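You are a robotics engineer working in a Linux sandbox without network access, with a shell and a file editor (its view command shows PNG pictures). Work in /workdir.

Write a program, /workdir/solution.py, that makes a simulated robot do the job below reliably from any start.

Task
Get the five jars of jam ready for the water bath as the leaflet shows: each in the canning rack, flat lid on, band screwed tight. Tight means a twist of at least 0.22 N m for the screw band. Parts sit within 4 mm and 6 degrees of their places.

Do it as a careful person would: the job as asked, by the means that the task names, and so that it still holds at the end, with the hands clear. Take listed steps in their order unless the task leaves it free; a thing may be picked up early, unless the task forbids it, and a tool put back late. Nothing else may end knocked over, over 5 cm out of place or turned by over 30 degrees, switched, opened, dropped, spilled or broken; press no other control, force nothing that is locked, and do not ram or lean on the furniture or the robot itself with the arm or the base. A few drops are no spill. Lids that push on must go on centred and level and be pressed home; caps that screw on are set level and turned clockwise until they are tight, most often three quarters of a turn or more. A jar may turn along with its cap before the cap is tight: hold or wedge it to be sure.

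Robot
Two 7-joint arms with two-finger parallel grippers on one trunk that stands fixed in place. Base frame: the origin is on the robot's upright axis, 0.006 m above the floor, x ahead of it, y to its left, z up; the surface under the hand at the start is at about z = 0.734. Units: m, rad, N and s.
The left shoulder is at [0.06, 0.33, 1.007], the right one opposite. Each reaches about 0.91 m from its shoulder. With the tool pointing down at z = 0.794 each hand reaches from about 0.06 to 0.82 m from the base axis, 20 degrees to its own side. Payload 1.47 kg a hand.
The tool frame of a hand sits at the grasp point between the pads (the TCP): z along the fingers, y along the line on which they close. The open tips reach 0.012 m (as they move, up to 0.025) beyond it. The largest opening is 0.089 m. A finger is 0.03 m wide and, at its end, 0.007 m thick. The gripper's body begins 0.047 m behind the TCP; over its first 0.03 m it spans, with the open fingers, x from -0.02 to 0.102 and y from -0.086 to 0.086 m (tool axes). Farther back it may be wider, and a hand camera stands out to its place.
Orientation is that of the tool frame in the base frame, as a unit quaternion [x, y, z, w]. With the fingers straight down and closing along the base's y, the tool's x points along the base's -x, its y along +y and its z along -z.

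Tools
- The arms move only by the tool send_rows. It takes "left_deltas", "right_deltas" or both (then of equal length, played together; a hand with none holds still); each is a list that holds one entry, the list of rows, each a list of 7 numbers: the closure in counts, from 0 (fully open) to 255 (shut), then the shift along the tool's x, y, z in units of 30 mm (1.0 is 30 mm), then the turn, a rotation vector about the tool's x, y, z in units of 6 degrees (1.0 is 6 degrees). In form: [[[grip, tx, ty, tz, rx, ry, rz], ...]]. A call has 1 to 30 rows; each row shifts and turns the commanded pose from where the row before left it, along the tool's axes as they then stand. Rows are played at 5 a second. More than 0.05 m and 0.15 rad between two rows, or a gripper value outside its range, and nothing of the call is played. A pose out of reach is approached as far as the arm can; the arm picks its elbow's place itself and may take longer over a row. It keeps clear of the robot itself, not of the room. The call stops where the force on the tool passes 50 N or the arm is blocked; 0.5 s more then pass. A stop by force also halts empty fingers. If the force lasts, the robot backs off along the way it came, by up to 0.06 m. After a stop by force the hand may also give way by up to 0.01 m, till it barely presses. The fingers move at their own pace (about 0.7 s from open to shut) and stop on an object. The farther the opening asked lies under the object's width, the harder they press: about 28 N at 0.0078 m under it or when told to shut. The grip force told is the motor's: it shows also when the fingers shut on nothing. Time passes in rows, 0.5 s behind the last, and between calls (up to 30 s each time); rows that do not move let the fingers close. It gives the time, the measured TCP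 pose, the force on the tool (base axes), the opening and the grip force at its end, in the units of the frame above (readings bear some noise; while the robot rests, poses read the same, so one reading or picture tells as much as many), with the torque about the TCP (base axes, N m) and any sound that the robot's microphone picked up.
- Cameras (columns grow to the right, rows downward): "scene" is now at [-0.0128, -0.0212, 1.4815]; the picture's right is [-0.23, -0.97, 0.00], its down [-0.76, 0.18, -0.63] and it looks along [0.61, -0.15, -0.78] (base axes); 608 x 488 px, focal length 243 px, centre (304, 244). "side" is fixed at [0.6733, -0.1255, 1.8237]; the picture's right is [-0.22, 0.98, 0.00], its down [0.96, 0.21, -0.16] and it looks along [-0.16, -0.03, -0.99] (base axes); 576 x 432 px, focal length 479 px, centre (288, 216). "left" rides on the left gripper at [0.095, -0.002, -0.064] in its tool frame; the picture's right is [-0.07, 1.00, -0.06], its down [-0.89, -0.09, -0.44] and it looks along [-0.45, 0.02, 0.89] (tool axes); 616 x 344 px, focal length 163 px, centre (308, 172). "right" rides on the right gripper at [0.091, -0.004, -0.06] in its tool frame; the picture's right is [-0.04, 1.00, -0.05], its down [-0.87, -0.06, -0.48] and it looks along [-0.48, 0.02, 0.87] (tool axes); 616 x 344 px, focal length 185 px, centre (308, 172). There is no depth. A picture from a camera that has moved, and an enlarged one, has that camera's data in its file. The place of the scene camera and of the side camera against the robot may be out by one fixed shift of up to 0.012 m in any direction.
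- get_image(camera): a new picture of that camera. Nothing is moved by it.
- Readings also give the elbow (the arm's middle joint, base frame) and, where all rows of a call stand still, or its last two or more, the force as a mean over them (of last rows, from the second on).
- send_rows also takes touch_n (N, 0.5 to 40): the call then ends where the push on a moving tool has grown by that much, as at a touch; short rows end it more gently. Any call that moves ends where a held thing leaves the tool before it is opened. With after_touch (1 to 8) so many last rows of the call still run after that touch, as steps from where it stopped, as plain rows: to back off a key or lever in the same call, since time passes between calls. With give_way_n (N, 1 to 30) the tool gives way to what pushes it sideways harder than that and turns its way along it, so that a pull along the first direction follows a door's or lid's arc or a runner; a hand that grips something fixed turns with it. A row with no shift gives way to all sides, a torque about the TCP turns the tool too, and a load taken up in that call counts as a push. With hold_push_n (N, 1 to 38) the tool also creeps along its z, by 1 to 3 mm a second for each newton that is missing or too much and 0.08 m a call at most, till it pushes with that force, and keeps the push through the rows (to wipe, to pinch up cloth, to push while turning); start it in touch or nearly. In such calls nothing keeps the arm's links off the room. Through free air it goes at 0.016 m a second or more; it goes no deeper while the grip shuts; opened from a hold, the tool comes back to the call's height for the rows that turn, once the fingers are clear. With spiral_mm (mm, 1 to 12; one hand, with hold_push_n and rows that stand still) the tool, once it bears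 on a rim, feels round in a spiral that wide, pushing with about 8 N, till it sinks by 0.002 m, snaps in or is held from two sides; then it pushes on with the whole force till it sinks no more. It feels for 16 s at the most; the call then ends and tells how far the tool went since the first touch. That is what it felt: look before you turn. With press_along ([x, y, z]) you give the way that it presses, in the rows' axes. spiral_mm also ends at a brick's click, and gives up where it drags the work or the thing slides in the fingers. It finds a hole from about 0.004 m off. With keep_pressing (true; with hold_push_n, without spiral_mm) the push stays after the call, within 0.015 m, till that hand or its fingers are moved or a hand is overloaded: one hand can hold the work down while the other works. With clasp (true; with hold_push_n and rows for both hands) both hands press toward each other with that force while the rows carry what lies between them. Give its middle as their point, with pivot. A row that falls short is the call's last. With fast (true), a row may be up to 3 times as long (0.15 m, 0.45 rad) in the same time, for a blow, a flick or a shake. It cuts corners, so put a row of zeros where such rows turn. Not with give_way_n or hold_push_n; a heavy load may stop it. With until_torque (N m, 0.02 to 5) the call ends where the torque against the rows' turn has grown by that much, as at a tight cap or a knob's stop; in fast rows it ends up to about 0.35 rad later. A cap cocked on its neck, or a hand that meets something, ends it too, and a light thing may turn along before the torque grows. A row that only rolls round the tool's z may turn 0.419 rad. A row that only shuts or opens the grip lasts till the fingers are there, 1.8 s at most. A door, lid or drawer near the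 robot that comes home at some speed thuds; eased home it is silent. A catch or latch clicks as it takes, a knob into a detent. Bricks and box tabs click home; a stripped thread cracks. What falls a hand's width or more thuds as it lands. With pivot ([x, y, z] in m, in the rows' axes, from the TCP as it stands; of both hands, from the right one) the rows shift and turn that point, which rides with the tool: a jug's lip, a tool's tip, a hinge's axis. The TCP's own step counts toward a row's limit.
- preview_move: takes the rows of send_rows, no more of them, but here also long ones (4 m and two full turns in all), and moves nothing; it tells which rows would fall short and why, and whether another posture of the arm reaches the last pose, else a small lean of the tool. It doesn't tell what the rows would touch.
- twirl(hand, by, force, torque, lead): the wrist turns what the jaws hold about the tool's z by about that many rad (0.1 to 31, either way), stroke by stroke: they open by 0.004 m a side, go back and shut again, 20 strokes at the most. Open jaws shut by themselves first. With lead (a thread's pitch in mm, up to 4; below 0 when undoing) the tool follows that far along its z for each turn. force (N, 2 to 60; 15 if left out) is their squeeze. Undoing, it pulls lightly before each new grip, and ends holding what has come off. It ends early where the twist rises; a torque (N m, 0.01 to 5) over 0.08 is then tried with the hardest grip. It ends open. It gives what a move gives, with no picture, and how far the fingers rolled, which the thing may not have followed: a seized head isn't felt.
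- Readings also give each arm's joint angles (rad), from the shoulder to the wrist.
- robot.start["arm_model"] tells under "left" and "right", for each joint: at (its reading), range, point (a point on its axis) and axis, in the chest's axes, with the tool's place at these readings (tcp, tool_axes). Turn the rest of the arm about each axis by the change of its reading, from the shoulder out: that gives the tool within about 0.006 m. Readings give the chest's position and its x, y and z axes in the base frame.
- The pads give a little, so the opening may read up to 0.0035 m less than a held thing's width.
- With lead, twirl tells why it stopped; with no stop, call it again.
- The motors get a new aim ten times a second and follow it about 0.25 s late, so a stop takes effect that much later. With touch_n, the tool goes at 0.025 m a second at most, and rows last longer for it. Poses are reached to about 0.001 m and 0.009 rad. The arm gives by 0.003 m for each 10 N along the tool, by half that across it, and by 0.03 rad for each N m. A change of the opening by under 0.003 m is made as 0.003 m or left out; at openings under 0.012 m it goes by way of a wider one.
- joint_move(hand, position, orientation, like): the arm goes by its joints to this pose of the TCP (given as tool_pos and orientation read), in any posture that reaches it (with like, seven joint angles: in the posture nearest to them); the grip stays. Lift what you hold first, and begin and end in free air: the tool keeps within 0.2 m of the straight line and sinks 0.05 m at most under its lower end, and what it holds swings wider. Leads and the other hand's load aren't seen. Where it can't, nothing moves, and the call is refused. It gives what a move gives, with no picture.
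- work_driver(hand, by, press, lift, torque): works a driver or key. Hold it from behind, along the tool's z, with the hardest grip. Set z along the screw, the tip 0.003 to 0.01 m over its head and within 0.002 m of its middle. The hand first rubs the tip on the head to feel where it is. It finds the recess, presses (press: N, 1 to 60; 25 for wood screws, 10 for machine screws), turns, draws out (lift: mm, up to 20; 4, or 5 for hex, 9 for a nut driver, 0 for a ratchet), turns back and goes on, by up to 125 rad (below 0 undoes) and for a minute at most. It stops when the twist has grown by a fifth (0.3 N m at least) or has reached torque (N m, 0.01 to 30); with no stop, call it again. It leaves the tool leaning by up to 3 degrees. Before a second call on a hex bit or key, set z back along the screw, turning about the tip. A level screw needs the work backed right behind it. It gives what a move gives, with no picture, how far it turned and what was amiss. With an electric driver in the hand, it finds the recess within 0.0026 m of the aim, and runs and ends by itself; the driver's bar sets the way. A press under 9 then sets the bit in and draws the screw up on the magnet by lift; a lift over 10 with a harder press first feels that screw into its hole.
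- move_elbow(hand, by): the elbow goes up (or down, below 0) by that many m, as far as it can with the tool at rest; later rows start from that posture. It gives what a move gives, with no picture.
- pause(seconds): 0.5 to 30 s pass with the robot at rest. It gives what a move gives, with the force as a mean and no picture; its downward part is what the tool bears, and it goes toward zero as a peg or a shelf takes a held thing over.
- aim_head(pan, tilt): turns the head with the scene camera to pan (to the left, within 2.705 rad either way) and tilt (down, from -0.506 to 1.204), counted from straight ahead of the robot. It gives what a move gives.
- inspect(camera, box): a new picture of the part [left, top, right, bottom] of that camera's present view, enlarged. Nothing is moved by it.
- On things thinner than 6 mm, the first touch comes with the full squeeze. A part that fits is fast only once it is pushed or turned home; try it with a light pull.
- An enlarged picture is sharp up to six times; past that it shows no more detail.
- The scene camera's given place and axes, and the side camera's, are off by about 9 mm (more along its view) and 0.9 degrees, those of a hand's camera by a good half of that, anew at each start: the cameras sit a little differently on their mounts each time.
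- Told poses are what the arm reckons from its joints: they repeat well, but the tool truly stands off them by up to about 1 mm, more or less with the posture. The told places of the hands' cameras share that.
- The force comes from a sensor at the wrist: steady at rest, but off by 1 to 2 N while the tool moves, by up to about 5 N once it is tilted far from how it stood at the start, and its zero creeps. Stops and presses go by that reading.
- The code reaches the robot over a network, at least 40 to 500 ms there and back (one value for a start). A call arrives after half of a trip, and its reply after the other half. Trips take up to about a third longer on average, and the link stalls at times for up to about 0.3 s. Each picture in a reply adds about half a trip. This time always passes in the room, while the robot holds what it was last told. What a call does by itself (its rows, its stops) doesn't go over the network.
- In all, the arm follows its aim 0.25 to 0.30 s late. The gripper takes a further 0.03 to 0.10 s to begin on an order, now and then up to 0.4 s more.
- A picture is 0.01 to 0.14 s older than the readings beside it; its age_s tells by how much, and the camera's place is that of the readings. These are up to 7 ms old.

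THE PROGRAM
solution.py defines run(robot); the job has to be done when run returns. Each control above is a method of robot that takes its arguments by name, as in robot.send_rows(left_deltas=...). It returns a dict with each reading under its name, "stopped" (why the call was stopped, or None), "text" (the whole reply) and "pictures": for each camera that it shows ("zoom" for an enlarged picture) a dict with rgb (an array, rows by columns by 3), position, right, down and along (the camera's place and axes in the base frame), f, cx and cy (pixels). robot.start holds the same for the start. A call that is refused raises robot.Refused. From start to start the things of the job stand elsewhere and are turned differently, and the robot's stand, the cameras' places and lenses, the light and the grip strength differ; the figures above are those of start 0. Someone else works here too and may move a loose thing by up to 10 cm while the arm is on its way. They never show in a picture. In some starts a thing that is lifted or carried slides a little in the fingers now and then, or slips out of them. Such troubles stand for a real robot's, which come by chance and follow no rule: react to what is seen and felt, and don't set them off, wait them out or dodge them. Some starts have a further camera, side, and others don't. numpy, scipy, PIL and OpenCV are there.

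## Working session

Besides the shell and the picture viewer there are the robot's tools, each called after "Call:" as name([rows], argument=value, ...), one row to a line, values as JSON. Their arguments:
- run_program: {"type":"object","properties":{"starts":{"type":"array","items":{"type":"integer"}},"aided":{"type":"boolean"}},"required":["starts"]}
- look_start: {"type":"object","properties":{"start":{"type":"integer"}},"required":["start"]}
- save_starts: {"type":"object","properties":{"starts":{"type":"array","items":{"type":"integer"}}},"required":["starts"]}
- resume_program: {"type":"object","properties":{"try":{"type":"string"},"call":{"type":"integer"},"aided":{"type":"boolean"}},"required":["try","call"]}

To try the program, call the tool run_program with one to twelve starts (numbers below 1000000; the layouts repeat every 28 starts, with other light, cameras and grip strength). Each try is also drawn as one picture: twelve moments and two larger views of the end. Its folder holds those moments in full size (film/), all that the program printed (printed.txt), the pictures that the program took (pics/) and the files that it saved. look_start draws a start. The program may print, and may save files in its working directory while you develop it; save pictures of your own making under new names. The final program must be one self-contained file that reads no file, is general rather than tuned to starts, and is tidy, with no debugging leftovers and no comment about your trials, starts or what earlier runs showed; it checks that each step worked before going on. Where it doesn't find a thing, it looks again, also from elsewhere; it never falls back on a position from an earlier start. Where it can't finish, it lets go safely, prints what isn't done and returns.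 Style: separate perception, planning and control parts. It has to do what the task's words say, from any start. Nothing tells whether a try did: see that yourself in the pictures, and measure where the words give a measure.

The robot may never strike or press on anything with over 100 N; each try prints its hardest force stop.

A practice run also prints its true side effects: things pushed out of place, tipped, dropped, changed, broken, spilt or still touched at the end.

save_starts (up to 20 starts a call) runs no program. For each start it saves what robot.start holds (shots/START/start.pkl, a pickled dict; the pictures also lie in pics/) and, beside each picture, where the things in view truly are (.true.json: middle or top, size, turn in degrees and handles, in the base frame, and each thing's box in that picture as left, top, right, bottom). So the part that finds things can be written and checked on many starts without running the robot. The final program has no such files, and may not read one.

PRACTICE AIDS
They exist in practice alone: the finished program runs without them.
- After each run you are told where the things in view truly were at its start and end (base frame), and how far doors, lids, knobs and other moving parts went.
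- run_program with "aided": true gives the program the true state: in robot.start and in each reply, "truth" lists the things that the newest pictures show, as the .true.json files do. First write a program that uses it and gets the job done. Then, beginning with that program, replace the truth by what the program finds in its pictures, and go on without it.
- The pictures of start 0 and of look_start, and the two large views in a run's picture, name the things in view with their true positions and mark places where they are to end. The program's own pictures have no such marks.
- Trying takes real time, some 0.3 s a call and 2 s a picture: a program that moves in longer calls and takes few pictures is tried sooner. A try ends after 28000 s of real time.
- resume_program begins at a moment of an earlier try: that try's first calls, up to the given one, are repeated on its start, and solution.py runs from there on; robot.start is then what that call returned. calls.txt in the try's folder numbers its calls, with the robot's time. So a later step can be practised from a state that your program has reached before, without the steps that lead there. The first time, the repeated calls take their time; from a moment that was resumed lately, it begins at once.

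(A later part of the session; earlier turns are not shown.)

Call:
run_program(starts=[1,2,3,4], aided=true)

```text
start 1: the program ran to its end; ended at 1134 s after 587 calls; force stops 0; side effects: none; picture: runs/015_start1/film.png
truly, at the start (base frame, m): canning rack middle [0.592, 0.036, 0.772], turned -89.0 degrees; canning jar middle [0.646, 0.357, 0.786], turned 42.0 degrees; flat lid middle [0.652, -0.208, 0.767], turned 78.0 degrees; canning jar middle [0.529, 0.224, 0.786], turned -161.0 degrees; flat lid middle [0.649, -0.289, 0.767], turned -99.0 degrees; canning jar middle [0.517, 0.293, 0.786], turned 138.0 degrees; flat lid middle [0.559, -0.213, 0.767], turned -62.0 degrees; canning jar middle [0.422, 0.058, 0.778], turned -65.0 degrees; flat lid middle [0.555, -0.297, 0.767], turned -76.0 degrees; canning jar middle [0.448, 0.172, 0.783], turned -130.0 degrees; flat lid middle [0.466, -0.207, 0.767], turned -125.0 degrees; screw band middle [0.513, 0.505, 0.753], turned -97.0 degrees; screw band middle [0.411, 0.343, 0.761], turned -126.0 degrees; screw band middle [0.346, 0.431, 0.757], turned 16.0 degrees; screw band middle [0.505, -0.427, 0.758], turned 38.0 degrees; screw band middle [0.574, -0.378, 0.761], turned 62.0 degrees
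truly, at the end (base frame, m): canning rack middle [0.589, 0.037, 0.772], turned -90.0 degrees; canning jar middle [0.659, 0.038, 0.785], turned 11.0 degrees; flat lid middle [0.61, -0.031, 0.816], turned 121.0 degrees; canning jar middle [0.534, -0.005, 0.785], turned -41.0 degrees; flat lid middle [0.649, -0.289, 0.767], turned -99.0 degrees; canning jar middle [0.532, 0.077, 0.785], turned 87.0 degrees; flat lid middle [0.532, 0.077, 0.816], turned -76.0 degrees; canning jar middle [0.611, 0.103, 0.785], turned -56.0 degrees; flat lid middle [0.533, -0.005, 0.816], turned 61.0 degrees; canning jar middle [0.609, -0.03, 0.785], turned -23.0 degrees; flat lid middle [0.469, -0.205, 0.767], turned -125.0 degrees; screw band middle [0.534, -0.005, 0.813], turned 68.0 degrees; screw band middle [0.411, 0.343, 0.761], turned -126.0 degrees; screw band middle [0.532, 0.077, 0.813], turned -75.0 degrees; screw band middle [0.505, -0.427, 0.758], turned 38.0 degrees; screw band middle [0.574, -0.378, 0.761], turned 62.0 degrees
Trouble: the jar doesn't sit well
Trouble: the lid isn't where it should be
Trouble: the right hand fell short
Trouble: the lid isn't where it should be
Trouble: the lid isn't where it should be
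Trouble: the lid isn't where it should be
Trouble: the lid isn't where it should be
Trouble: stopped in row 4 (right hand): the arm was blocked (forearm on something outside); the commanded pose is now the measured one
Trouble: stopped in row 4 (right hand): the arm was blocked (forearm on something outside); the commanded pose is now the measured one
Trouble: stopped in row 4 (right hand): the arm was blocked (forearm on something outside); the commanded pose is now the measured one
Trouble: stopped in row 4 (right hand): the arm was blocked (forearm on something outside); the commanded pose is now the measured one
Trouble: stopped in row 4 (right hand): the arm was blocked (forearm on something outside); the commanded pose is now the measured one
Trouble: stopped in row 4 (right hand): the arm was blocked (forearm on something outside); the commanded pose is now the measured one
Trouble: stopped in row 4 (right hand): the arm was blocked (forearm on something outside); the commanded pose is now the measured one
Not done: ring 1 lacks its lid, band.
Not done: ring 2 lacks its lid, band.
Ring 3: band twisted with 0.27 N m.
Ring 4: band twisted with 0.00 N m.
Not done: ring 5 lacks its band.
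calls 587 real 1297

start 2: the program ran to its end; ended at 1051 s after 577 calls; force stops 0; side effects: none; picture: runs/015_start2/film.png
truly, at the start (base frame, m): canning rack middle [0.611, -0.031, 0.773], turned -90.0 degrees; canning jar middle [0.705, 0.394, 0.787], turned 95.0 degrees; flat lid middle [0.663, -0.22, 0.768], turned 108.0 degrees; canning jar middle [0.625, 0.138, 0.779], turned -36.0 degrees; flat lid middle [0.655, -0.307, 0.768], turned -83.0 degrees; canning jar middle [0.587, 0.313, 0.787], turned 141.0 degrees; flat lid middle [0.572, -0.212, 0.768], turned 101.0 degrees; canning jar middle [0.455, 0.078, 0.779], turned -90.0 degrees; flat lid middle [0.554, -0.298, 0.768], turned 86.0 degrees; canning jar middle [0.442, -0.102, 0.779], turned -10.0 degrees; flat lid middle [0.475, -0.197, 0.768], turned -85.0 degrees; screw band middle [0.703, 0.52, 0.754], turned 33.0 degrees; screw band middle [0.455, 0.206, 0.76], turned -53.0 degrees; screw band middle [0.808, 0.312, 0.754], turned 30.0 degrees; screw band middle [0.514, -0.376, 0.762], turned 101.0 degrees; screw band middle [0.442, -0.33, 0.762], turned 46.0 degrees
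truly, at the end (base frame, m): canning rack middle [0.612, -0.033, 0.773], turned -91.0 degrees; canning jar middle [0.637, 0.032, 0.786], turned -100.0 degrees; flat lid middle [0.555, -0.072, 0.817], turned 135.0 degrees; canning jar middle [0.441, -0.327, 0.787], turned 95.0 degrees; flat lid middle [0.681, -0.034, 0.817], turned -84.0 degrees; canning jar middle [0.555, -0.072, 0.786], turned 92.0 degrees; flat lid middle [0.633, -0.1, 0.817], turned -89.0 degrees; canning jar middle [0.681, -0.035, 0.786], turned -101.0 degrees; flat lid middle [0.637, 0.032, 0.817], turned -59.0 degrees; canning jar middle [0.634, -0.1, 0.786], turned 134.0 degrees; flat lid middle [0.441, -0.327, 0.818], turned 92.0 degrees; screw band middle [0.703, 0.52, 0.754], turned 33.0 degrees; screw band middle [0.637, 0.032, 0.813], turned -150.0 degrees; screw band middle [0.806, 0.315, 0.754], turned 34.0 degrees; screw band middle [0.634, -0.1, 0.813], turned 22.0 degrees; screw band middle [0.441, -0.327, 0.814], turned 106.0 degrees
Trouble: the jar doesn't sit well
Trouble: the right hand fell short
Trouble: the band isn't where it should be
Trouble: the lid isn't where it should be
Trouble: the lid isn't where it should be
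Trouble: the lid isn't where it should be
Trouble: the lid isn't where it should be
Trouble: stopped in row 6 (right hand): the arm was blocked (forearm on something outside); the commanded pose is now the measured one
Trouble: the band isn't where it should be
Trouble: stopped in row 6 (right hand): the arm was blocked (forearm on something outside); the commanded pose is now the measured one
Not done: ring 1 lacks its band.
Ring 2: band twisted with 0.00 N m.
Ring 3: band twisted with 0.00 N m.
Not done: ring 4 lacks its band.
Ring 5: band twisted with 0.00 N m.
calls 577 real 1196

start 3: the program ran to its end; ended at 1550 s after 751 calls; force stops 0; side effects: none; picture: runs/015_start3/film.png
truly, at the start (base frame, m): canning rack middle [0.623, -0.067, 0.765], turned -96.0 degrees; canning jar middle [0.526, 0.189, 0.778], turned -126.0 degrees; flat lid middle [0.693, -0.304, 0.76], turned -126.0 degrees; canning jar middle [0.736, 0.195, 0.776], turned -110.0 degrees; flat lid middle [0.676, -0.4, 0.76], turned -133.0 degrees; canning jar middle [0.6, 0.23, 0.778], turned -17.0 degrees; flat lid middle [0.607, -0.295, 0.76], turned 94.0 degrees; canning jar middle [0.397, 0.183, 0.771], turned -71.0 degrees; flat lid middle [0.585, -0.373, 0.76], turned -134.0 degrees; canning jar middle [0.517, 0.118, 0.778], turned 63.0 degrees; flat lid middle [0.517, -0.273, 0.76], turned -83.0 degrees; screw band middle [0.466, 0.415, 0.746], turned -129.0 degrees; screw band middle [0.421, 0.313, 0.746], turned -165.0 degrees; screw band middle [0.577, 0.338, 0.754], turned -126.0 degrees; screw band middle [0.423, -0.352, 0.746], turned 141.0 degrees; screw band middle [0.457, -0.159, 0.746], turned -15.0 degrees
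truly, at the end (base frame, m): canning rack middle [0.624, -0.071, 0.765], turned -98.0 degrees; canning jar middle [0.574, -0.024, 0.777], turned 67.0 degrees; flat lid middle [0.56, -0.104, 0.809], turned -96.0 degrees; canning jar middle [0.695, -0.083, 0.777], turned -43.0 degrees; flat lid middle [0.574, -0.024, 0.809], turned 120.0 degrees; canning jar middle [0.56, -0.105, 0.777], turned -38.0 degrees; flat lid middle [0.696, -0.083, 0.809], turned 150.0 degrees; canning jar middle [0.657, -0.009, 0.777], turned -19.0 degrees; flat lid middle [0.657, -0.009, 0.809], turned -90.0 degrees; canning jar middle [0.637, -0.143, 0.777], turned -119.0 degrees; flat lid middle [0.637, -0.142, 0.809], turned 125.0 degrees; screw band middle [0.657, -0.009, 0.805], turned 102.0 degrees; screw band middle [0.574, -0.024, 0.805], turned 127.0 degrees; screw band middle [0.56, -0.105, 0.805], turned -10.0 degrees; screw band middle [0.695, -0.083, 0.805], turned 3.0 degrees; screw band middle [0.637, -0.143, 0.805], turned -132.0 degrees
Trouble: the band doesn't sit well
Trouble: the band doesn't sit well
Trouble: stopped in row 5 (right hand): the arm was blocked (forearm on something outside); the commanded pose is now the measured one
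Ring 1: band twisted with 0.20 N m.
Ring 2: band twisted with 0.25 N m.
Ring 3: band twisted with 0.26 N m.
Ring 4: band twisted with 0.00 N m.
Ring 5: band twisted with 0.21 N m.
calls 751 real 2254

start 4: the program ran to its end; ended at 52 s after 23 calls; force stops 0; side effects: none; picture: runs/015_start4/film.png
truly, at the start (base frame, m): canning rack middle [0.547, -0.2, 0.764], turned -85.0 degrees; canning jar middle [0.664, 0.177, 0.778], turned -30.0 degrees; flat lid middle [0.594, -0.391, 0.76], turned -135.0 degrees; canning jar middle [0.394, -0.086, 0.769], turned -59.0 degrees; flat lid middle [0.577, -0.485, 0.76], turned 85.0 degrees; canning jar middle [0.533, 0.13, 0.778], turned 179.0 degrees; flat lid middle [0.508, -0.373, 0.76], turned 90.0 degrees; canning jar middle [0.413, 0.024, 0.778], turned -112.0 degrees; flat lid middle [0.483, -0.462, 0.76], turned -88.0 degrees; canning jar middle [0.61, 0.348, 0.769], turned 89.0 degrees; flat lid middle [0.407, -0.354, 0.76], turned 43.0 degrees; screw band middle [0.63, 0.087, 0.754], turned -57.0 degrees; screw band middle [0.428, 0.262, 0.754], turned -9.0 degrees; screw band middle [0.397, 0.137, 0.754], turned 14.0 degrees; screw band middle [0.355, -0.493, 0.754], turned 50.0 degrees; screw band middle [0.356, -0.226, 0.746], turned -171.0 degrees
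truly, at the end (base frame, m): canning rack middle [0.547, -0.2, 0.764], turned -85.0 degrees; canning jar middle [0.664, 0.177, 0.778], turned -30.0 degrees; flat lid middle [0.594, -0.391, 0.76], turned -135.0 degrees; canning jar middle [0.394, -0.086, 0.769], turned -59.0 degrees; flat lid middle [0.577, -0.485, 0.76], turned 85.0 degrees; canning jar middle [0.533, 0.13, 0.778], turned 179.0 degrees; flat lid middle [0.508, -0.373, 0.76], turned 90.0 degrees; canning jar middle [0.413, 0.024, 0.778], turned -112.0 degrees; flat lid middle [0.483, -0.462, 0.76], turned -88.0 degrees; canning jar middle [0.61, 0.348, 0.769], turned 89.0 degrees; flat lid middle [0.407, -0.354, 0.76], turned 43.0 degrees; screw band middle [0.63, 0.087, 0.754], turned -57.0 degrees; screw band middle [0.428, 0.262, 0.754], turned -9.0 degrees; screw band middle [0.397, 0.137, 0.754], turned 14.0 degrees; screw band middle [0.355, -0.493, 0.754], turned 50.0 degrees; screw band middle [0.356, -0.226, 0.746], turned -171.0 degrees
Trouble: the left hand fell short
Trouble: the left hand fell short
Trouble: the left hand fell short
Trouble: the rack couldn't be located
Not done: ring 1 lacks its jar, lid, band.
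Not done: ring 2 lacks its jar, lid, band.
Not done: ring 3 lacks its jar, lid, band.
Not done: ring 4 lacks its jar, lid, band.
Not done: ring 5 lacks its jar, lid, band.
calls 23 real 36
```

```bash
cd /workdir && cat > tr.sh <<'E'
#!/bin/bash
# tr.sh RUN [lines before] [max troubles]
grep -B${2:-2} -m${3:-20} TROUBLE runs/$1/trace.txt | sed -e "s/{'touch_n': \([0-9.]*\)}/tn\1/; s/; the commanded pose is now the measured one//; s/  */ /g; s/, / /g" | cut -c1-250
E
cat > ln.sh <<'E'
#!/bin/bash
# ln.sh RUN from to
awk -v a=$2 -v b=$3 '{ if (match($0,/#[0-9]+/)) n=substr($0,RSTART+1,RLENGTH-1)+0; if (n>=a && n<=b) print }' runs/$1/trace.txt | sed -e "s/{'touch_n': \([0-9.]*\)}/tn\1/; s/; the commanded pose is now the measured one//; s/  */ /g; s/, / /g; s/\[('[a-z]*_still pressing with' [0-9]*)\]//" | cut -c1-${4:-250}
E
chmod +x tr.sh ln.sh; ./tr.sh 015_start4 3 1; ./tr.sh 015_start1 2 9; ./tr.sh 015_start2 2;  ./tr.sh 015_start3 3
```

```text
#2 t9 r calibrate>park>travel 20 [0.3295 -0.3799 1.1195] F [0.2 0.1 -0.3] T [-0.03 0.03 0.0] o 0.0888 0.0 q [ 0.5 -0.8 -0.4 2.2 -0.3 1.7 -0.3] 
#6 t16 l calibrate>travel 17 [0.5119 -0.1864 0.9073] F [0.1 0.0 0.4] T [-0.01 0.0 0.0] o 0.0888 0.1 q [ 0.7 0.9 0.4 0.9 -0.3 1.4 2.4] 
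#8 t19 l calibrate>travel 12 [0.4953 -0.2011 0.9072] F [-0.1 -0.1 -0.4] T [0.02 -0.01 0.0] o 0.0888 0.0 q [ 0.9 1.2 0.3 0.3 -0.4 1.7 2. ] [('left hand out of reach approached as far as the arm can' 'row 5 (row 5: the arm is stretched; short by 0.005 
!! TROUBLE #8 the left hand fell short
#137 t260 l put>rise>move 9 [0.605 -0.032 0.9117] F [-0.1 -0.1 0.0] T [0.0 -0.01 0.0] o 0.0634 0.1 q [ 0.5 0.7 0.1 1.2 -0.1 1.2 1.1] 
 #138 fit put>confirm>check jar [608.3 -29.4 817. ] moved [-5.7 -0.6 0.1] tilt 0.6 score 0.77 jar | ERR [ 0.1 -0.2 0.1] tilt 0 yaw -23 jar -23.0
!! TROUBLE #138 the jar doesn't sit well
--
#212 t387 r pick>rise>move 10 [0.5549 -0.2969 0.9151] F [-0.9 0.2 -0.3] T [-0.02 -0.13 0.0] o 0.049 27.7 q [ 2. -1. -1.5 1.9 -1. 1.4 1.6] 
 #213 fit put>bring>check_held>check lid [ 555. -297.3 896.4] moved [ 1. 0.3 -0.2] tilt 2.2 score 0.63 None | ERR [-0. -0.2 -1.5] tilt 1 yaw -76 jar -23.0
!! TROUBLE #213 the lid isn't where it should be
--
 #285 fit put>bring>check_held>check lid [ 648.3 -289.5 896.7] moved [ 0.6 -0.2 -1. ] tilt 1.6 score 0.67 lid | ERR [ 0.4 0.5 -1.2] tilt 0 yaw -99 jar -23.0
#286 t516 r put>bring>travel 20 [0.6116 0.0599 0.9169] F [-0.7 0.4 0.1] T [-0.06 -0.09 -0.02] o 0.049 27.9 q [ 3.1 -1.2 -1.6 1.2 -1.4 1.6 0.9] [('right hand out of reach approached as far as the arm can' 'row 18 (row 18: joint 1 at its end (1 is at t
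!! TROUBLE #286 the right hand fell short
--
#315 t578 l put>bring>approach>feel 14 tn4.0 [0.6559 0.0398 0.8493] F [-0.1 -0.1 -0.5] T [-0.01 -0.02 0.04] o 0.049 27.8 q [ 0.4 0.7 0.1 1.5 0. 0.8 -0.4] 
 #316 fit put>bring>check_held>check lid [657.4 36.9 829.6] moved [-0.2 -0.7 -0.3] tilt 0.4 score 0.75 None | ERR [-0.6 -0.1 -1.3] tilt 2 yaw -93 jar 11.0
!! TROUBLE #316 the lid isn't where it should be
--
 #342 fit put>bring>check_ring>check jar [658. 37.6 817.3] moved [ 0. -0.2 0.3] tilt 0.2 score 0.75 jar | ERR [ 0.1 -0.3 0.4] tilt 0 yaw 11 jar 11.0
 #343 fit put>bring>check_held>check lid [658. 38.8 896. ] moved [-0.4 0.2 -0.2] tilt 0.3 score 0.78 None | ERR [-1.1 0.8 -2. ] tilt 2 yaw -93 jar 11.0
!! TROUBLE #343 the lid isn't where it should be
--
 #368 fit put>bring>check_ring>check jar [657.8 38.1 816.2] moved [-0.3 0.3 -1.1] tilt 0.3 score 0.72 jar | ERR [-0.1 0.1 -0.7] tilt 0 yaw 11 jar 11.0
 #369 fit put>bring>check_held>check lid [659. 37.4 896.9] moved [ 0.1 -0.5 0.2] tilt 0.3 score 0.72 None | ERR [-1. 0.4 -1.1] tilt 2 yaw -88 jar 11.0
!! TROUBLE #369 the lid isn't where it should be
--
 #394 fit put>bring>check_ring>check jar [658.1 37.9 817.1] moved [0.5 0.1 0.9] tilt 0.3 score 0.76 jar | ERR [ 0.2 -0.2 0.2] tilt 0 yaw 11 jar 11.0
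 #395 fit put>bring>check_held>check lid [657.3 38.2 896.9] moved [ 0.1 -0.1 0.1] tilt 0.1 score 0.66 None | ERR [-0.7 0.2 -2. ] tilt 2 yaw -96 jar 11.0
!! TROUBLE #395 the lid isn't where it should be
--
#513 t997 r pick>grip 1 [0.3294 -0.3802 1.1185] F [-0.5 0.1 0.4] T [0.0 -0.07 0.0] o 0.0724 0.0 q [ 1.7 -1.4 -0.6 2.1 -0.8 2.3 0.5] 
#514 t999 r pick>travel 9 [0.3955 -0.377 1.0689] F [-0.5 -0.1 0.2] T [0.02 -0.07 0.01] o 0.0724 0.0 q [ 1.7 -1.4 -0.8 2.1 -1. 2.2 0.7] STOP:stopped in row 4 (right hand): the arm was blocked (forearm on something outside) [('the right forearm leant o
!! TROUBLE #514 stopped in row 4 (right hand): the arm was blocked (forearm on something outside)
--
== POINT 519 serve_next ('band',) real 1133
#520 t1007 r pick>travel 9 [0.399 -0.3774 1.0669] F [-1.1 -1.0 0.6] T [0.09 -0.12 0.01] o 0.0724 0.1 q [ 1.7 -1.4 -0.8 2.1 -1. 2.1 0.7] STOP:stopped in row 4 (right hand): the arm was blocked (forearm on something outside) [('the right forearm leant 
!! TROUBLE #520 stopped in row 4 (right hand): the arm was blocked (forearm on something outside)
#141 t256 r put>rise>move 9 [0.6369 -0.1018 0.9134] F [0.0 0.1 0.1] T [0.0 0.01 0.0] o 0.0629 0.0 q [ 2.9 -0.8 -2.2 1.4 -0.7 1.3 -0.7] 
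 #142 fit put>confirm>check jar [634.2 -99. 818.8] moved [-0.1 -4.6 1.7] tilt 0.5 score 0.73 jar | ERR [1.5 0.9 0.9] tilt 0 yaw -18 jar -18.0
!! TROUBLE #142 the jar doesn't sit well
--
#391 t671 r screw>swing 10 {'hold_push_n': 6.0} [0.5575 0.0099 0.8303] F [-2.0 1.3 7.2] T [0.08 0.04 0.05] o 0.0544 27.6 q [ 3. -1. -2. 1.6 -0.9 1.2 1.8] 
#392 t674 r screw>swing 10 {'hold_push_n': 6.0} [0.5575 0.0096 0.8304] F [-1.0 3.9 5.1] T [0.11 0.02 0.05] o 0.0544 27.6 q [ 3. -0.8 -2.2 1.6 -0.7 1.1 3.1] [('right hand out of reach approached as far as the arm can' 'row 10 (row 10: joint 1 7 at its
!! TROUBLE #392 the right hand fell short
--
#405 t701 r pick>travel 8 [0.4786 -0.3519 0.9162] F [-0.3 -0.2 0.4] T [0.04 -0.05 0.0] o 0.0725 0.0 q [ 1.7 -1.2 -1.3 2.2 -1.1 1.6 0.6] 
 #406 fit pick>check band [ 453.7 -332.4 767.9] moved [-23.5 18.6 3. ] tilt 7.4 score 0.18 None | ERR [ 12.7 -6.3 -53.3] tilt 0 yaw 106 jar 95.0
!! TROUBLE #406 the band isn't where it should be
--
#468 t813 l screw>bring>travel 14 [0.6765 -0.0374 0.9151] F [0.0 0.7 0.2] T [-0.11 0.0 -0.01] o 0.054 27.1 q [-2.1 -1.2 2. 0.9 0.8 1.4 0.8] 
 #469 fit screw>bring>check_ring>check lid [680.5 -33.5 818.6] moved [-0.5 0. 0.4] tilt 0.3 score 0.52 None | ERR [-0.5 0.5 -0.3] tilt 0 yaw -84 jar -101.0
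!! TROUBLE #469 the lid isn't where it should be
--
#493 t864 l screw>bring>travel 14 [0.6776 -0.038 0.9168] F [-0.1 1.2 0.0] T [-0.2 -0.03 -0.04] o 0.054 27.6 q [-2.1 -1.2 2. 0.8 0.8 1.4 0.8] 
 #494 fit screw>bring>check_ring>check lid [680.3 -33.7 817.9] moved [-1.1 0.5 -0.4] tilt 0.9 score 0.55 None | ERR [-0.7 0.2 -1. ] tilt 0 yaw -84 jar -101.0
!! TROUBLE #494 the lid isn't where it should be
--
#517 t914 l screw>bring>travel 14 [0.6771 -0.037 0.9146] F [-0.3 1.2 -0.1] T [-0.19 -0.06 -0.04] o 0.054 28.0 q [ 0.4 0.9 0.5 0.9 -0.7 1.3 1.3] 
 #518 fit screw>bring>check_ring>check lid [680.4 -33.8 818.8] moved [-1.1 0.2 0.6] tilt 0.8 score 0.48 None | ERR [-0.6 0.1 -0.1] tilt 0 yaw -84 jar -101.0
!! TROUBLE #518 the lid isn't where it should be
--
#541 t964 l screw>bring>travel 14 [0.6763 -0.0367 0.9185] F [0.2 0.7 -0.2] T [-0.12 0.01 -0.02] o 0.054 27.5 q [ 0.4 0.9 0.4 0.9 -0.6 1.3 1.2] 
 #542 fit screw>bring>check_ring>check lid [680.4 -33.8 818.2] moved [-1. 0.6 -0.1] tilt 0.7 score 0.55 None | ERR [-0.6 0.2 -0.8] tilt 0 yaw -84 jar -101.0
!! TROUBLE #542 the lid isn't where it should be
--
#556 t1000 r tighten>grip 1 [0.3297 -0.38 1.1198] F [-0.4 -0.1 0.3] T [0.0 -0.05 0.0] o 0.0115 0.0 q [ 1.4 -1.2 -0.6 2.1 -0.7 2.1 0.3] 
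#557 t1002 r tighten>travel 15 [0.412 -0.2944 1.0629] F [-1.0 -0.3 0.3] T [0.02 -0.12 -0.02] o 0.0115 0.0 q [ 1.6 -1.4 -0.8 2.3 -0.9 1.7 0.2] STOP:stopped in row 6 (right hand): the arm was blocked (forearm on something outside) [('the right forearm 
!! TROUBLE #557 stopped in row 6 (right hand): the arm was blocked (forearm on something outside)
--
#563 t1020 r tighten>approach>feel 11 tn4.0 [0.5563 0.0004 0.862] F [-0.9 -0.2 0.1] T [0.02 -0.1 -0.07] o 0.064 0.1 q [ 2.8 -0.7 -2.2 1.9 -0.3 0.7 2.3] [('stops so far' 1)]
 #564 fit tighten>check band [572.6 30. 828.2] moved [14.5 20.9 2.4] tilt 2.5 score 0.31 None | ERR [-64.3 -2.3 8. ] tilt 0 yaw -150 jar -100.0
!! TROUBLE #564 the band isn't where it should be
--
#573 t1040 r tighten>grip 1 [0.3312 -0.379 1.1214] F [-0.5 -0.5 0.1] T [0.07 -0.07 0.0] o 0.0118 0.0 q [ 1.4 -1.2 -0.6 2.1 -0.7 2.1 0.3] [('stops so far' 1)]
#574 t1042 r tighten>travel 19 [0.4032 -0.3423 1.0762] F [-0.9 -0.3 0.3] T [0.02 -0.11 -0.02] o 0.0118 0.0 q [ 1.5 -1.4 -0.8 2.2 -0.9 1.8 0.1] STOP:stopped in row 6 (right hand): the arm was blocked (forearm on something outside) [('the right forearm
!! TROUBLE #574 stopped in row 6 (right hand): the arm was blocked (forearm on something outside)
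#546 t1106 l screw>grip 1 [0.5592 -0.1059 0.8196] F [-0.1 -0.6 0.1] T [0.09 -0.03 0.02] o 0.0644 0.2 q [ 0.3 1. 0.8 1.2 -0.7 1.2 -2.3] 
#547 t1108 l screw>rise>move 7 [0.5572 -0.1052 0.9034] F [0.0 -0.5 -0.3] T [0.08 -0.01 0.01] o 0.0644 0.1 q [ 0.3 0.9 0.8 1.1 -0.6 1.4 -2.3] 
 #548 fit screw>confirm>check band [ 558.3 -106.1 811.7] moved [-2.9 -2.3 -0.2] tilt 0.9 score 0.84 band | ERR [-0.7 0. -0.6] tilt 0 yaw -10 jar -37.0
!! TROUBLE #548 the band doesn't sit well
--
#660 t1350 l tighten>park>travel 16 [0.3287 0.3803 1.1184] F [-0.3 -0.3 -0.3] T [0.06 -0.05 0.02] o 0.012 0.0 q [-0.9 -0.8 0.4 2.2 0.3 1.7 -1.1] 
#661 t1353 r tighten>rise>move 8 [0.6545 -0.0178 0.9093] F [0.0 0.5 -0.8] T [0.01 -0.02 0.0] o 0.0637 0.1 q [ 2.8 -1. -2. 1.4 -0.6 1.1 2.2] 
 #662 fit tighten>confirm>check band [655.1 -9.6 811.6] moved [ 3.4 -1.2 -0.2] tilt 0.6 score 0.85 band | ERR [ 0.1 0.4 -0.6] tilt 0 yaw 102 jar -19.0
!! TROUBLE #662 the band doesn't sit well
--
#710 t1460 l tighten>approach>feel 6 tn4.0 [0.5576 -0.0984 0.8193] F [-0.4 -0.2 0.0] T [0.02 -0.06 0.05] o 0.0644 0.0 q [-1.6 -1.3 1.8 1.7 1.7 1.3 1.8] 
#711 t1461 r tighten>grip 1 [0.3312 -0.3802 1.1219] F [0.1 0.2 -0.3] T [0.01 0.0 0.0] o 0.012 0.1 q [ 1.5 -1.3 -0.6 2.1 -0.7 2.1 0.4] 
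#712 t1463 r tighten>travel 19 [0.3778 -0.3495 1.0826] F [0.1 0.2 -0.6] T [0.01 -0.02 -0.01] o 0.012 0.0 q [ 1.6 -1.5 -0.7 2.2 -0.9 2. 0.2] STOP:stopped in row 5 (right hand): the arm was blocked (forearm on something outside) [('the right forearm le
!! TROUBLE #712 stopped in row 5 (right hand): the arm was blocked (forearm on something outside)
```

```bash
cd /workdir && grep -E "tighten(>twist| |>check|>confirm|>ease)|POINT.*tighten" runs/015_start3/trace.txt | sed -e "s/  */ /g; s/, / /g; s/\[('[a-z]*_still pressing with' [0-9]*)\]//; s/q \[[^]]*\]//; s/tighten>//" | cut -c1-200 | head -70; ./ln.sh 015_start1 130 137;  ./ln.sh 015_start2 134 141
```

```text
== POINT 605 tighten (0,) real 1654
 #609 fit check band [693.5 -82.9 811.3] moved [ 0.2 0.5 -0.1] tilt 0.6 score 0.81 band | ERR [-0.5 1. -1. ] tilt 0 yaw 28 jar -23.0
#618 t1261 l tighten 10 {'keep_pressing': True 'hold_push_n': 38.0} [0.6936 -0.0639 0.8329] F [-4.9 -6.7 37.8] T [-0.77 0.22 0.01] o 0.0124 0.3  
#619 t1263 r twist>grip 1 [0.6949 -0.0908 0.82] F [3.0 1.7 -0.5] T [-0.01 0.05 0.0] o 0.0552 28.2  OTHER F [-3.6 -7.5 37.6] T [-0.78 0.18 0.03] 
#620 t1266 r twist>swing 10 [0.6922 -0.0895 0.8201] F [4.7 4.3 -0.9] T [0.05 -0.02 0.16] o 0.0552 27.7  OTHER F [-5.7 -3.2 38.6] T [-0.71 0.23 -0.12] 
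#621 t1268 r twist>grip 1 [0.6925 -0.0898 0.8188] F [-0.1 0.5 -1.4] T [0.03 -0.04 -0.01] o 0.0639 0.0  OTHER F [-5.4 -3.0 38.6] T [-0.71 0.26 -0.05] 
#622 t1270 r twist 4 [0.6944 -0.0922 0.819] F [-0.1 0.4 -0.8] T [0.01 -0.01 0.0] o 0.0639 0.1  OTHER F [-4.8 -3.2 38.2] T [-0.71 0.23 -0.03] 
#623 t1271 r twist>settle>move 2 [0.695 -0.0916 0.8201] F [0.1 0.5 -0.8] T [0.01 0.0 0.01] o 0.0639 0.0  OTHER F [-4.8 -3.2 38.3] T [-0.71 0.22 -0.04] 
#624 t1272 r twist>settle>move 2 [0.6938 -0.0907 0.8186] F [-0.5 0.5 -1.2] T [0.04 -0.04 -0.01] o 0.0639 0.1  OTHER F [-4.1 -3.8 37.7] T [-0.72 0.21 -0.01] 
#625 t1274 r twist>grip 1 [0.696 -0.0911 0.8188] F [3.7 1.6 -0.9] T [0.02 -0.2 0.01] o 0.0552 27.6  OTHER F [-5.0 -3.0 38.4] T [-0.71 0.22 -0.04] 
#626 t1277 r twist>swing 10 [0.6927 -0.0905 0.8189] F [2.6 2.6 -0.6] T [0.0 -0.02 0.17] o 0.0545 25.9  OTHER F [-4.6 -2.2 38.5] T [-0.67 0.23 -0.1] 
#627 t1278 r twist>grip 1 [0.6921 -0.0906 0.8184] F [-0.1 0.4 -1.0] T [0.02 -0.04 -0.01] o 0.0637 0.1  OTHER F [-4.4 -2.4 38.5] T [-0.66 0.23 -0.04] 
#628 t1281 l ease_off 10 {'hold_push_n': 2.0} [0.6948 -0.0667 0.8345] F [0.0 0.9 3.0] T [0.01 -0.03 0.06] o 0.012 0.1  
 #634 fit confirm>check band [693.9 -82.9 811.3] moved [ 3.1 -1.3 -0.5] tilt 0.4 score 0.84 band | ERR [-0. 0.1 -0.9] tilt 0 yaw 3 jar -43.0
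== POINT 634 tighten (1,) real 1770
 #637 fit check band [653.8 -9.7 811.5] moved [ 0.4 1.3 -0.2] tilt 0.4 score 0.82 band | ERR [-0.3 0.3 -0.7] tilt 0 yaw 127 jar 0.0
#646 t1321 l tighten 10 {'keep_pressing': True 'hold_push_n': 38.0} [0.6507 0.0083 0.833] F [-4.9 -3.6 40.3] T [-0.79 0.11 0.03] o 0.0124 1.2  
#647 t1323 r twist>grip 1 [0.6566 -0.0176 0.8203] F [4.8 2.2 -0.9] T [0.06 0.04 0.03] o 0.0547 27.6  OTHER F [-4.7 -3.3 40.5] T [-0.79 0.1 -0.05] 
#648 t1326 r twist>swing 10 [0.6544 -0.0176 0.82] F [3.6 2.0 -0.8] T [0.03 -0.19 0.2] o 0.0552 27.5  OTHER F [-5.0 -2.0 40.9] T [-0.78 0.1 -0.09] 
#649 t1328 r twist>grip 1 [0.6555 -0.0183 0.8196] F [-0.2 0.4 -0.8] T [0.01 -0.05 0.0] o 0.0639 0.1  OTHER F [-4.9 -2.0 40.9] T [-0.76 0.1 0.0] 
#650 t1330 r twist 4 [0.6548 -0.017 0.8189] F [0.0 0.3 -0.9] T [0.05 0.01 0.01] o 0.0639 0.1  OTHER F [-4.5 -1.8 40.7] T [-0.78 0.08 0.01] 
#651 t1331 r twist>settle>move 2 [0.6558 -0.0182 0.8196] F [0.0 0.6 -0.8] T [0.0 0.0 0.03] o 0.0639 0.1  OTHER F [-4.2 -1.7 40.7] T [-0.76 0.09 -0.01] 
#652 t1332 r twist>settle>move 2 [0.6574 -0.0176 0.819] F [0.1 0.4 -0.8] T [0.03 0.02 0.03] o 0.0639 0.2  OTHER F [-4.0 -1.7 40.7] T [-0.76 0.09 -0.01] 
#653 t1334 r twist>grip 1 [0.6577 -0.0172 0.8191] F [2.5 1.1 -0.9] T [0.04 0.07 0.02] o 0.0552 27.5  OTHER F [-4.1 -1.8 40.8] T [-0.75 0.08 -0.02] 
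#654 t1337 r twist>swing 10 [0.6551 -0.0173 0.8193] F [2.8 2.5 -1.0] T [0.05 -0.16 0.26] o 0.0545 25.3  OTHER F [-3.8 -1.2 40.9] T [-0.75 0.08 -0.08] 
#655 t1338 r twist>grip 1 [0.655 -0.0187 0.8191] F [0.0 0.5 -0.8] T [0.02 -0.01 0.01] o 0.0637 0.0  OTHER F [-3.9 -1.1 40.8] T [-0.74 0.08 -0.01] 
#656 t1341 l ease_off 10 {'hold_push_n': 2.0} [0.6531 0.0068 0.8348] F [-0.1 1.1 3.3] T [-0.01 -0.05 0.08] o 0.012 0.0  
 #662 fit confirm>check band [655.1 -9.6 811.6] moved [ 3.4 -1.2 -0.2] tilt 0.6 score 0.85 band | ERR [ 0.1 0.4 -0.6] tilt 0 yaw 102 jar -19.0
== POINT 663 tighten (2,) real 1882
 #666 fit check band [573.5 -23.5 811.4] moved [ 0.7 1.3 -0.4] tilt 0.9 score 0.83 band | ERR [-0.5 0.4 -0.9] tilt 0 yaw 171 jar 103.0
#675 t1389 l tighten 10 {'keep_pressing': True 'hold_push_n': 38.0} [0.5766 -0.0063 0.8334] F [-7.1 -2.1 40.5] T [-0.67 0.43 -0.04] o 0.0129 2.9  
#676 t1390 r twist>grip 1 [0.5739 -0.0316 0.8192] F [2.7 1.2 -0.7] T [0.07 0.03 0.01] o 0.0545 28.0  OTHER F [-7.1 -2.1 40.7] T [-0.65 0.41 -0.07] 
#677 t1393 r twist>swing 10 [0.5719 -0.0307 0.8192] F [3.6 1.8 -0.7] T [0.03 -0.03 0.25] o 0.0545 27.8  OTHER F [-7.1 0.4 41.3] T [-0.64 0.39 -0.15] 
#678 t1395 r twist>grip 1 [0.5711 -0.0307 0.8187] F [0.2 0.4 -0.6] T [0.01 0.01 0.01] o 0.0637 0.0  OTHER F [-7.0 0.4 41.2] T [-0.62 0.38 -0.07] 
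#679 t1397 r twist 4 [0.5735 -0.0325 0.8193] F [0.0 0.3 -0.4] T [0.01 -0.02 0.0] o 0.0637 0.2  OTHER F [-7.0 0.6 41.2] T [-0.62 0.39 -0.05] 
#680 t1398 r twist>settle>move 2 [0.5726 -0.0315 0.8191] F [0.1 0.2 -0.5] T [0.03 -0.01 0.01] o 0.0637 0.1  OTHER F [-6.5 0.4 41.0] T [-0.63 0.4 -0.08] 
#681 t1399 r twist>settle>move 2 [0.573 -0.0316 0.8188] F [0.2 0.1 -0.6] T [0.06 0.0 0.02] o 0.0637 0.1  OTHER F [-6.5 0.1 40.9] T [-0.63 0.39 -0.05] 
#682 t1401 r twist>grip 1 [0.5748 -0.0319 0.819] F [2.7 1.0 -0.7] T [0.04 0.06 0.02] o 0.0552 27.5  OTHER F [-6.7 0.5 41.1] T [-0.64 0.38 -0.07] 
#683 t1404 r twist>swing 10 [0.5716 -0.0325 0.8187] F [2.5 0.7 -0.7] T [0.05 0.0 0.1] o 0.0545 26.1  OTHER F [-6.3 0.9 41.1] T [-0.63 0.37 -0.12] 
#684 t1405 r twist>grip 1 [0.5709 -0.0323 0.8182] F [0.0 0.3 -0.5] T [0.02 -0.03 0.0] o 0.0637 0.1  OTHER F [-6.0 0.8 41.1] T [-0.61 0.38 -0.09] 
#685 t1407 r twist 4 [0.5738 -0.0321 0.8194] F [0.2 0.4 -0.5] T [0.03 0.0 0.01] o 0.0637 0.1  OTHER F [-5.9 0.9 41.1] T [-0.61 0.38 -0.06] 
#686 t1408 r twist>settle>move 2 [0.5734 -0.0311 0.8188] F [0.0 0.2 -0.6] T [0.05 -0.02 0.01] o 0.0637 0.0  OTHER F [-5.8 0.7 41.0] T [-0.62 0.36 -0.05] 
#687 t1409 r twist>settle>move 2 [0.5724 -0.0319 0.8193] F [0.1 0.5 -0.4] T [0.0 0.01 0.0] o 0.0637 0.1  OTHER F [-5.8 0.7 40.9] T [-0.63 0.38 -0.06] 
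#688 t1411 r twist>grip 1 [0.5746 -0.0327 0.8195] F [3.0 0.9 -0.4] T [-0.01 -0.19 0.09] o 0.0547 27.3  OTHER F [-5.6 0.7 40.9] T [-0.62 0.38 -0.11] 
#689 t1414 r twist>swing 10 [0.5718 -0.0326 0.8193] F [2.8 0.3 -0.1] T [0.0 -0.17 0.24] o 0.0547 27.7  OTHER F [-4.3 1.7 41.0] T [-0.59 0.35 -0.13] 
#690 t1415 r twist>grip 1 [0.5703 -0.0323 0.8187] F [0.1 0.4 -0.5] T [0.03 -0.01 0.0] o 0.0639 0.1  OTHER F [-4.4 1.8 40.9] T [-0.6 0.34 -0.05] 
#691 t1416 r twist 4 [0.5732 -0.0318 0.8195] F [0.2 0.4 -0.5] T [0.02 0.0 0.01] o 0.0639 0.1  OTHER F [-4.3 1.7 40.8] T [-0.59 0.34 -0.02] 
#692 t1418 r twist>settle>move 2 [0.5736 -0.0316 0.819] F [0.1 0.3 -0.5] T [0.03 -0.01 0.01] o 0.0639 0.0  OTHER F [-4.1 1.8 40.9] T [-0.6 0.34 -0.02] 
#693 t1419 r twist>grip 1 [0.5751 -0.0319 0.8192] F [3.6 1.2 -0.3] T [0.0 0.03 0.04] o 0.0552 27.6  OTHER F [-4.4 1.6 41.0] T [-0.59 0.33 -0.02] 
#694 t1422 r twist>swing 10 [0.572 -0.0325 0.8192] F [2.9 0.6 -0.1] T [-0.02 0.05 0.22] o 0.0545 26.2  OTHER F [-3.9 1.2 40.7] T [-0.6 0.32 -0.09] 
#695 t1423 r twist>grip 1 [0.5706 -0.032 0.8185] F [0.0 0.6 -0.6] T [-0.02 -0.03 -0.01] o 0.0637 0.0  OTHER F [-3.8 1.2 40.5] T [-0.6 0.33 -0.03] 
#696 t1426 l ease_off 10 {'hold_push_n': 2.0} [0.5757 -0.0074 0.8348] F [0.0 0.7 2.8] T [0.02 -0.02 0.05] o 0.012 0.0  
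 #702 fit confirm>check band [573.6 -24.4 811.5] moved [ 0.7 -1.1 -0.3] tilt 0.4 score 0.86 band | ERR [-0.4 -0.4 -0.8] tilt 0 yaw 127 jar 67.0
== POINT 702 tighten (3,) real 2063
 #707 fit check band [ 560. -106.3 811.4] moved [ 2. -0.2 -0.3] tilt 0.6 score 0.77 band | ERR [-0.1 -1.2 -0.9] tilt 0 yaw -10 jar -38.0
== POINT 715 tighten (4,) real 2084
 #719 fit check band [ 634. -141.9 811.2] moved [ 1.4 0.4 -0.5] tilt 0.9 score 0.82 band | ERR [-0. -0.1 -1.1] tilt 0 yaw -97 jar -90.0
#728 t1504 l tighten 10 {'keep_pressing': True 'hold_push_n': 38.0} [0.6345 -0.1227 0.8349] F [-1.2 -11.1 36.7] T [-0.76 0.15 0.05] o 0.0124 0.2  [('left_still pressing with' 38) ('stops so far' 1)]
#729 t1506 r twist>grip 1 [0.6369 -0.15 0.8205] F [5.2 1.8 0.1] T [-0.02 0.13 0.0] o 0.0547 28.2  OTHER F [-2.2 -9.9 37.0] T [-0.77 0.15 0.02] [('left_still pressing with' 38) ('stops so far' 1)]
#730 t1509 r twist>swing 10 [0.6336 -0.1497 0.8205] F [3.3 2.7 0.7] T [0.01 0.05 0.11] o 0.0545 26.2  OTHER F [-2.9 -7.9 37.4] T [-0.73 0.18 -0.02] [('left_still pressing with' 38) ('stops so far' 1)]
#731 t1511 r twist>grip 1 [0.6332 -0.1503 0.8193] F [0.1 0.8 -0.5] T [-0.05 -0.01 0.01] o 0.0637 0.2  OTHER F [-1.6 -8.4 37.5] T [-0.72 0.16 0.06] [('left_still pressing with' 38) ('stops so far' 1)]
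#732 t1512 r twist 4 [0.6353 -0.1504 0.8179] F [0.2 0.6 -0.8] T [0.0 0.02 0.02] o 0.0637 0.1  OTHER F [-1.6 -8.0 37.4] T [-0.73 0.16 0.08] [('left_still pressing with' 38) ('stops so far' 1)]
#733 t1514 r twist>settle>move 2 [0.6349 -0.151 0.8191] F [0.4 0.5 -0.8] T [0.01 0.04 0.04] o 0.0637 0.1  OTHER F [-1.6 -7.8 37.5] T [-0.73 0.17 0.07] [('left_still pressing with' 38) ('stops so far' 
#734 t1515 r twist>settle>move 2 [0.635 -0.1499 0.8183] F [0.4 0.6 -0.6] T [-0.01 0.03 0.04] o 0.0637 0.1  OTHER F [-1.6 -7.7 37.4] T [-0.74 0.15 0.09] [('left_still pressing with' 38) ('stops so far'
#735 t1516 r twist>grip 1 [0.6369 -0.1505 0.8197] F [5.0 2.0 -0.6] T [-0.02 -0.13 0.02] o 0.0547 27.6  OTHER F [-1.8 -7.5 37.5] T [-0.72 0.15 0.01] [('left_still pressing with' 38) ('stops so far' 1)]
#736 t1519 r twist>swing 10 [0.6336 -0.1505 0.8192] F [0.9 0.4 2.5] T [-0.01 -0.16 0.25] o 0.0547 27.6  OTHER F [-2.9 -4.4 39.1] T [-0.69 0.22 -0.03] [('left_still pressing with' 38) ('stops so far' 1
#737 t1520 r twist>grip 1 [0.6327 -0.1503 0.818] F [0.3 0.6 -0.8] T [0.0 0.0 0.02] o 0.0639 0.2  OTHER F [-3.2 -3.9 39.6] T [-0.66 0.21 0.0] [('left_still pressing with' 38) ('stops so far' 1)]
#738 t1522 r twist 4 [0.6348 -0.1505 0.8191] F [0.2 0.7 -0.5] T [-0.03 0.0 0.03] o 0.0639 0.0  OTHER F [-3.3 -3.8 39.6] T [-0.65 0.21 0.04] [('left_still pressing with' 38) ('stops so far' 1)]
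#739 t1523 r twist>settle>move 2 [0.6353 -0.1509 0.8182] F [0.1 0.5 -0.7] T [0.0 0.01 0.02] o 0.0639 0.1  OTHER F [-3.1 -3.8 39.6] T [-0.66 0.21 0.02] [('left_still pressing with' 38) ('stops so far' 
#740 t1524 r twist>settle>move 2 [0.6357 -0.1495 0.8189] F [0.4 0.6 -0.7] T [-0.01 0.04 0.05] o 0.0639 0.1  OTHER F [-3.0 -3.7 39.5] T [-0.66 0.2 0.03] [('left_still pressing with' 38) ('stops so far'
#130 t230 l put>bring>settle>move 2 [0.6134 -0.0292 0.8443] F [-0.2 -0.3 -1.8] T [0.02 -0.01 0.0] o 0.054 27.1 q [ 0.5 0.8 0.1 1.3 -0.1 1.1 1.1] 
#131 t231 l put>bring>settle>move 2 [0.6131 -0.029 0.8432] F [-0.1 -0.1 -1.9] T [0.01 0.0 0.01] o 0.054 27.8 q [ 0.5 0.8 0.1 1.3 -0.1 1.1 1.1] 
#132 t234 l put>bring>feel 20 tn3.0 [0.6135 -0.0295 0.8253] F [1.0 -2.2 -2.6] T [-0.13 -0.04 0.01] o 0.054 27.4 q [ 0.5 0.8 0.1 1.3 -0.1 1. 1.1] STOP:stopped in row 11 (left hand): TOUCH; the commanded pose now lies on the row's line as far along as 
#133 t236 l put>bring>feel 11 tn3.0 [0.6138 -0.0298 0.8223] F [0.2 -1.1 -1.9] T [-0.06 -0.02 0.0] o 0.054 27.3 q [ 0.5 0.8 0.1 1.3 -0.1 1. 1.1] STOP:stopped in row 4 (left hand): TOUCH; the commanded pose now lies on the row's line as far along as th
#134 t237 l put>bring>feel 10 tn3.0 [0.6135 -0.0295 0.822] F [0.7 -2.2 -1.6] T [-0.13 -0.03 0.01] o 0.054 27.9 q [ 0.5 0.8 0.1 1.3 -0.1 1. 1.1] STOP:stopped in row 3 (left hand): TOUCH; the commanded pose now lies on the row's line as far along as th
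#135 t256 l put>bring 15 {'spiral_mm': 3.0 'hold_push_n': 6.0} [0.608 -0.0301 0.807] F [2.7 0.5 2.7] T [0.03 -0.09 0.03] o 0.054 27.7 q [ 0.5 0.8 0.1 1.3 -0.1 1. 1.1] [('the left tool went since the first touch' [-0.0057 -0.0006 -0.0005])]
#136 t257 l put>grip 1 [0.6079 -0.0304 0.807] F [0.1 -0.1 -0.1] T [-0.01 0.02 0.0] o 0.0634 0.0 q [ 0.5 0.8 0.1 1.3 -0.1 1. 1.1] 
#137 t260 l put>rise>move 9 [0.605 -0.032 0.9117] F [-0.1 -0.1 0.0] T [0.0 -0.01 0.0] o 0.0634 0.1 q [ 0.5 0.7 0.1 1.2 -0.1 1.2 1.1] 
#134 t227 r put>bring>settle>move 2 [0.6344 -0.0951 0.8459] F [-0.2 0.1 -1.7] T [-0.01 -0.02 -0.01] o 0.0533 27.8 q [ 2.9 -0.8 -2.3 1.5 -0.7 1.1 -0.7] 
#135 t228 r put>bring>settle>move 2 [0.6345 -0.0938 0.8449] F [0.0 -0.1 -1.7] T [0.02 0.01 0.0] o 0.0533 27.8 q [ 2.9 -0.8 -2.3 1.5 -0.7 1.2 -0.7] 
#136 t231 r put>bring>feel 20 tn3.0 [0.6349 -0.0951 0.8246] F [0.5 -1.6 -1.7] T [-0.07 -0.1 -0.01] o 0.0533 28.1 q [ 2.9 -0.9 -2.3 1.5 -0.7 1.1 -0.6] STOP:stopped in row 12 (right hand): TOUCH; the commanded pose now lies on the row's line as far alo
#137 t233 r put>bring>feel 10 tn3.0 [0.6348 -0.0952 0.8211] F [0.0 -2.4 -1.8] T [-0.14 -0.03 0.0] o 0.0533 27.9 q [ 2.9 -0.9 -2.3 1.5 -0.7 1.1 -0.6] STOP:stopped in row 4 (right hand): TOUCH; the commanded pose now lies on the row's line as far along
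#138 t234 r put>bring>feel 8 tn3.0 [0.6345 -0.0949 0.8194] F [0.4 -1.1 -1.6] T [-0.04 0.01 0.0] o 0.0533 27.8 q [ 2.9 -0.9 -2.3 1.5 -0.7 1.1 -0.6] STOP:stopped in row 4 (right hand): TOUCH; the commanded pose now lies on the row's line as far along a
#139 t252 r put>bring 15 {'spiral_mm': 3.0 'hold_push_n': 6.0} [0.6342 -0.1002 0.8103] F [-6.2 -0.8 5.5] T [-0.01 -0.05 -0.08] o 0.0533 28.1 q [ 2.9 -0.9 -2.2 1.5 -0.8 1.1 -0.6] [('the right tool went since the first touch' [-0.0004 -0.0049 0.0001])]
#140 t254 r put>grip 1 [0.634 -0.1001 0.8102] F [-0.4 -0.2 0.5] T [0.03 -0.05 -0.02] o 0.0629 0.2 q [ 2.9 -0.9 -2.2 1.5 -0.8 1.1 -0.6] 
#141 t256 r put>rise>move 9 [0.6369 -0.1018 0.9134] F [0.0 0.1 0.1] T [0.0 0.01 0.0] o 0.0629 0.0 q [ 2.9 -0.8 -2.2 1.4 -0.7 1.3 -0.7] 
```

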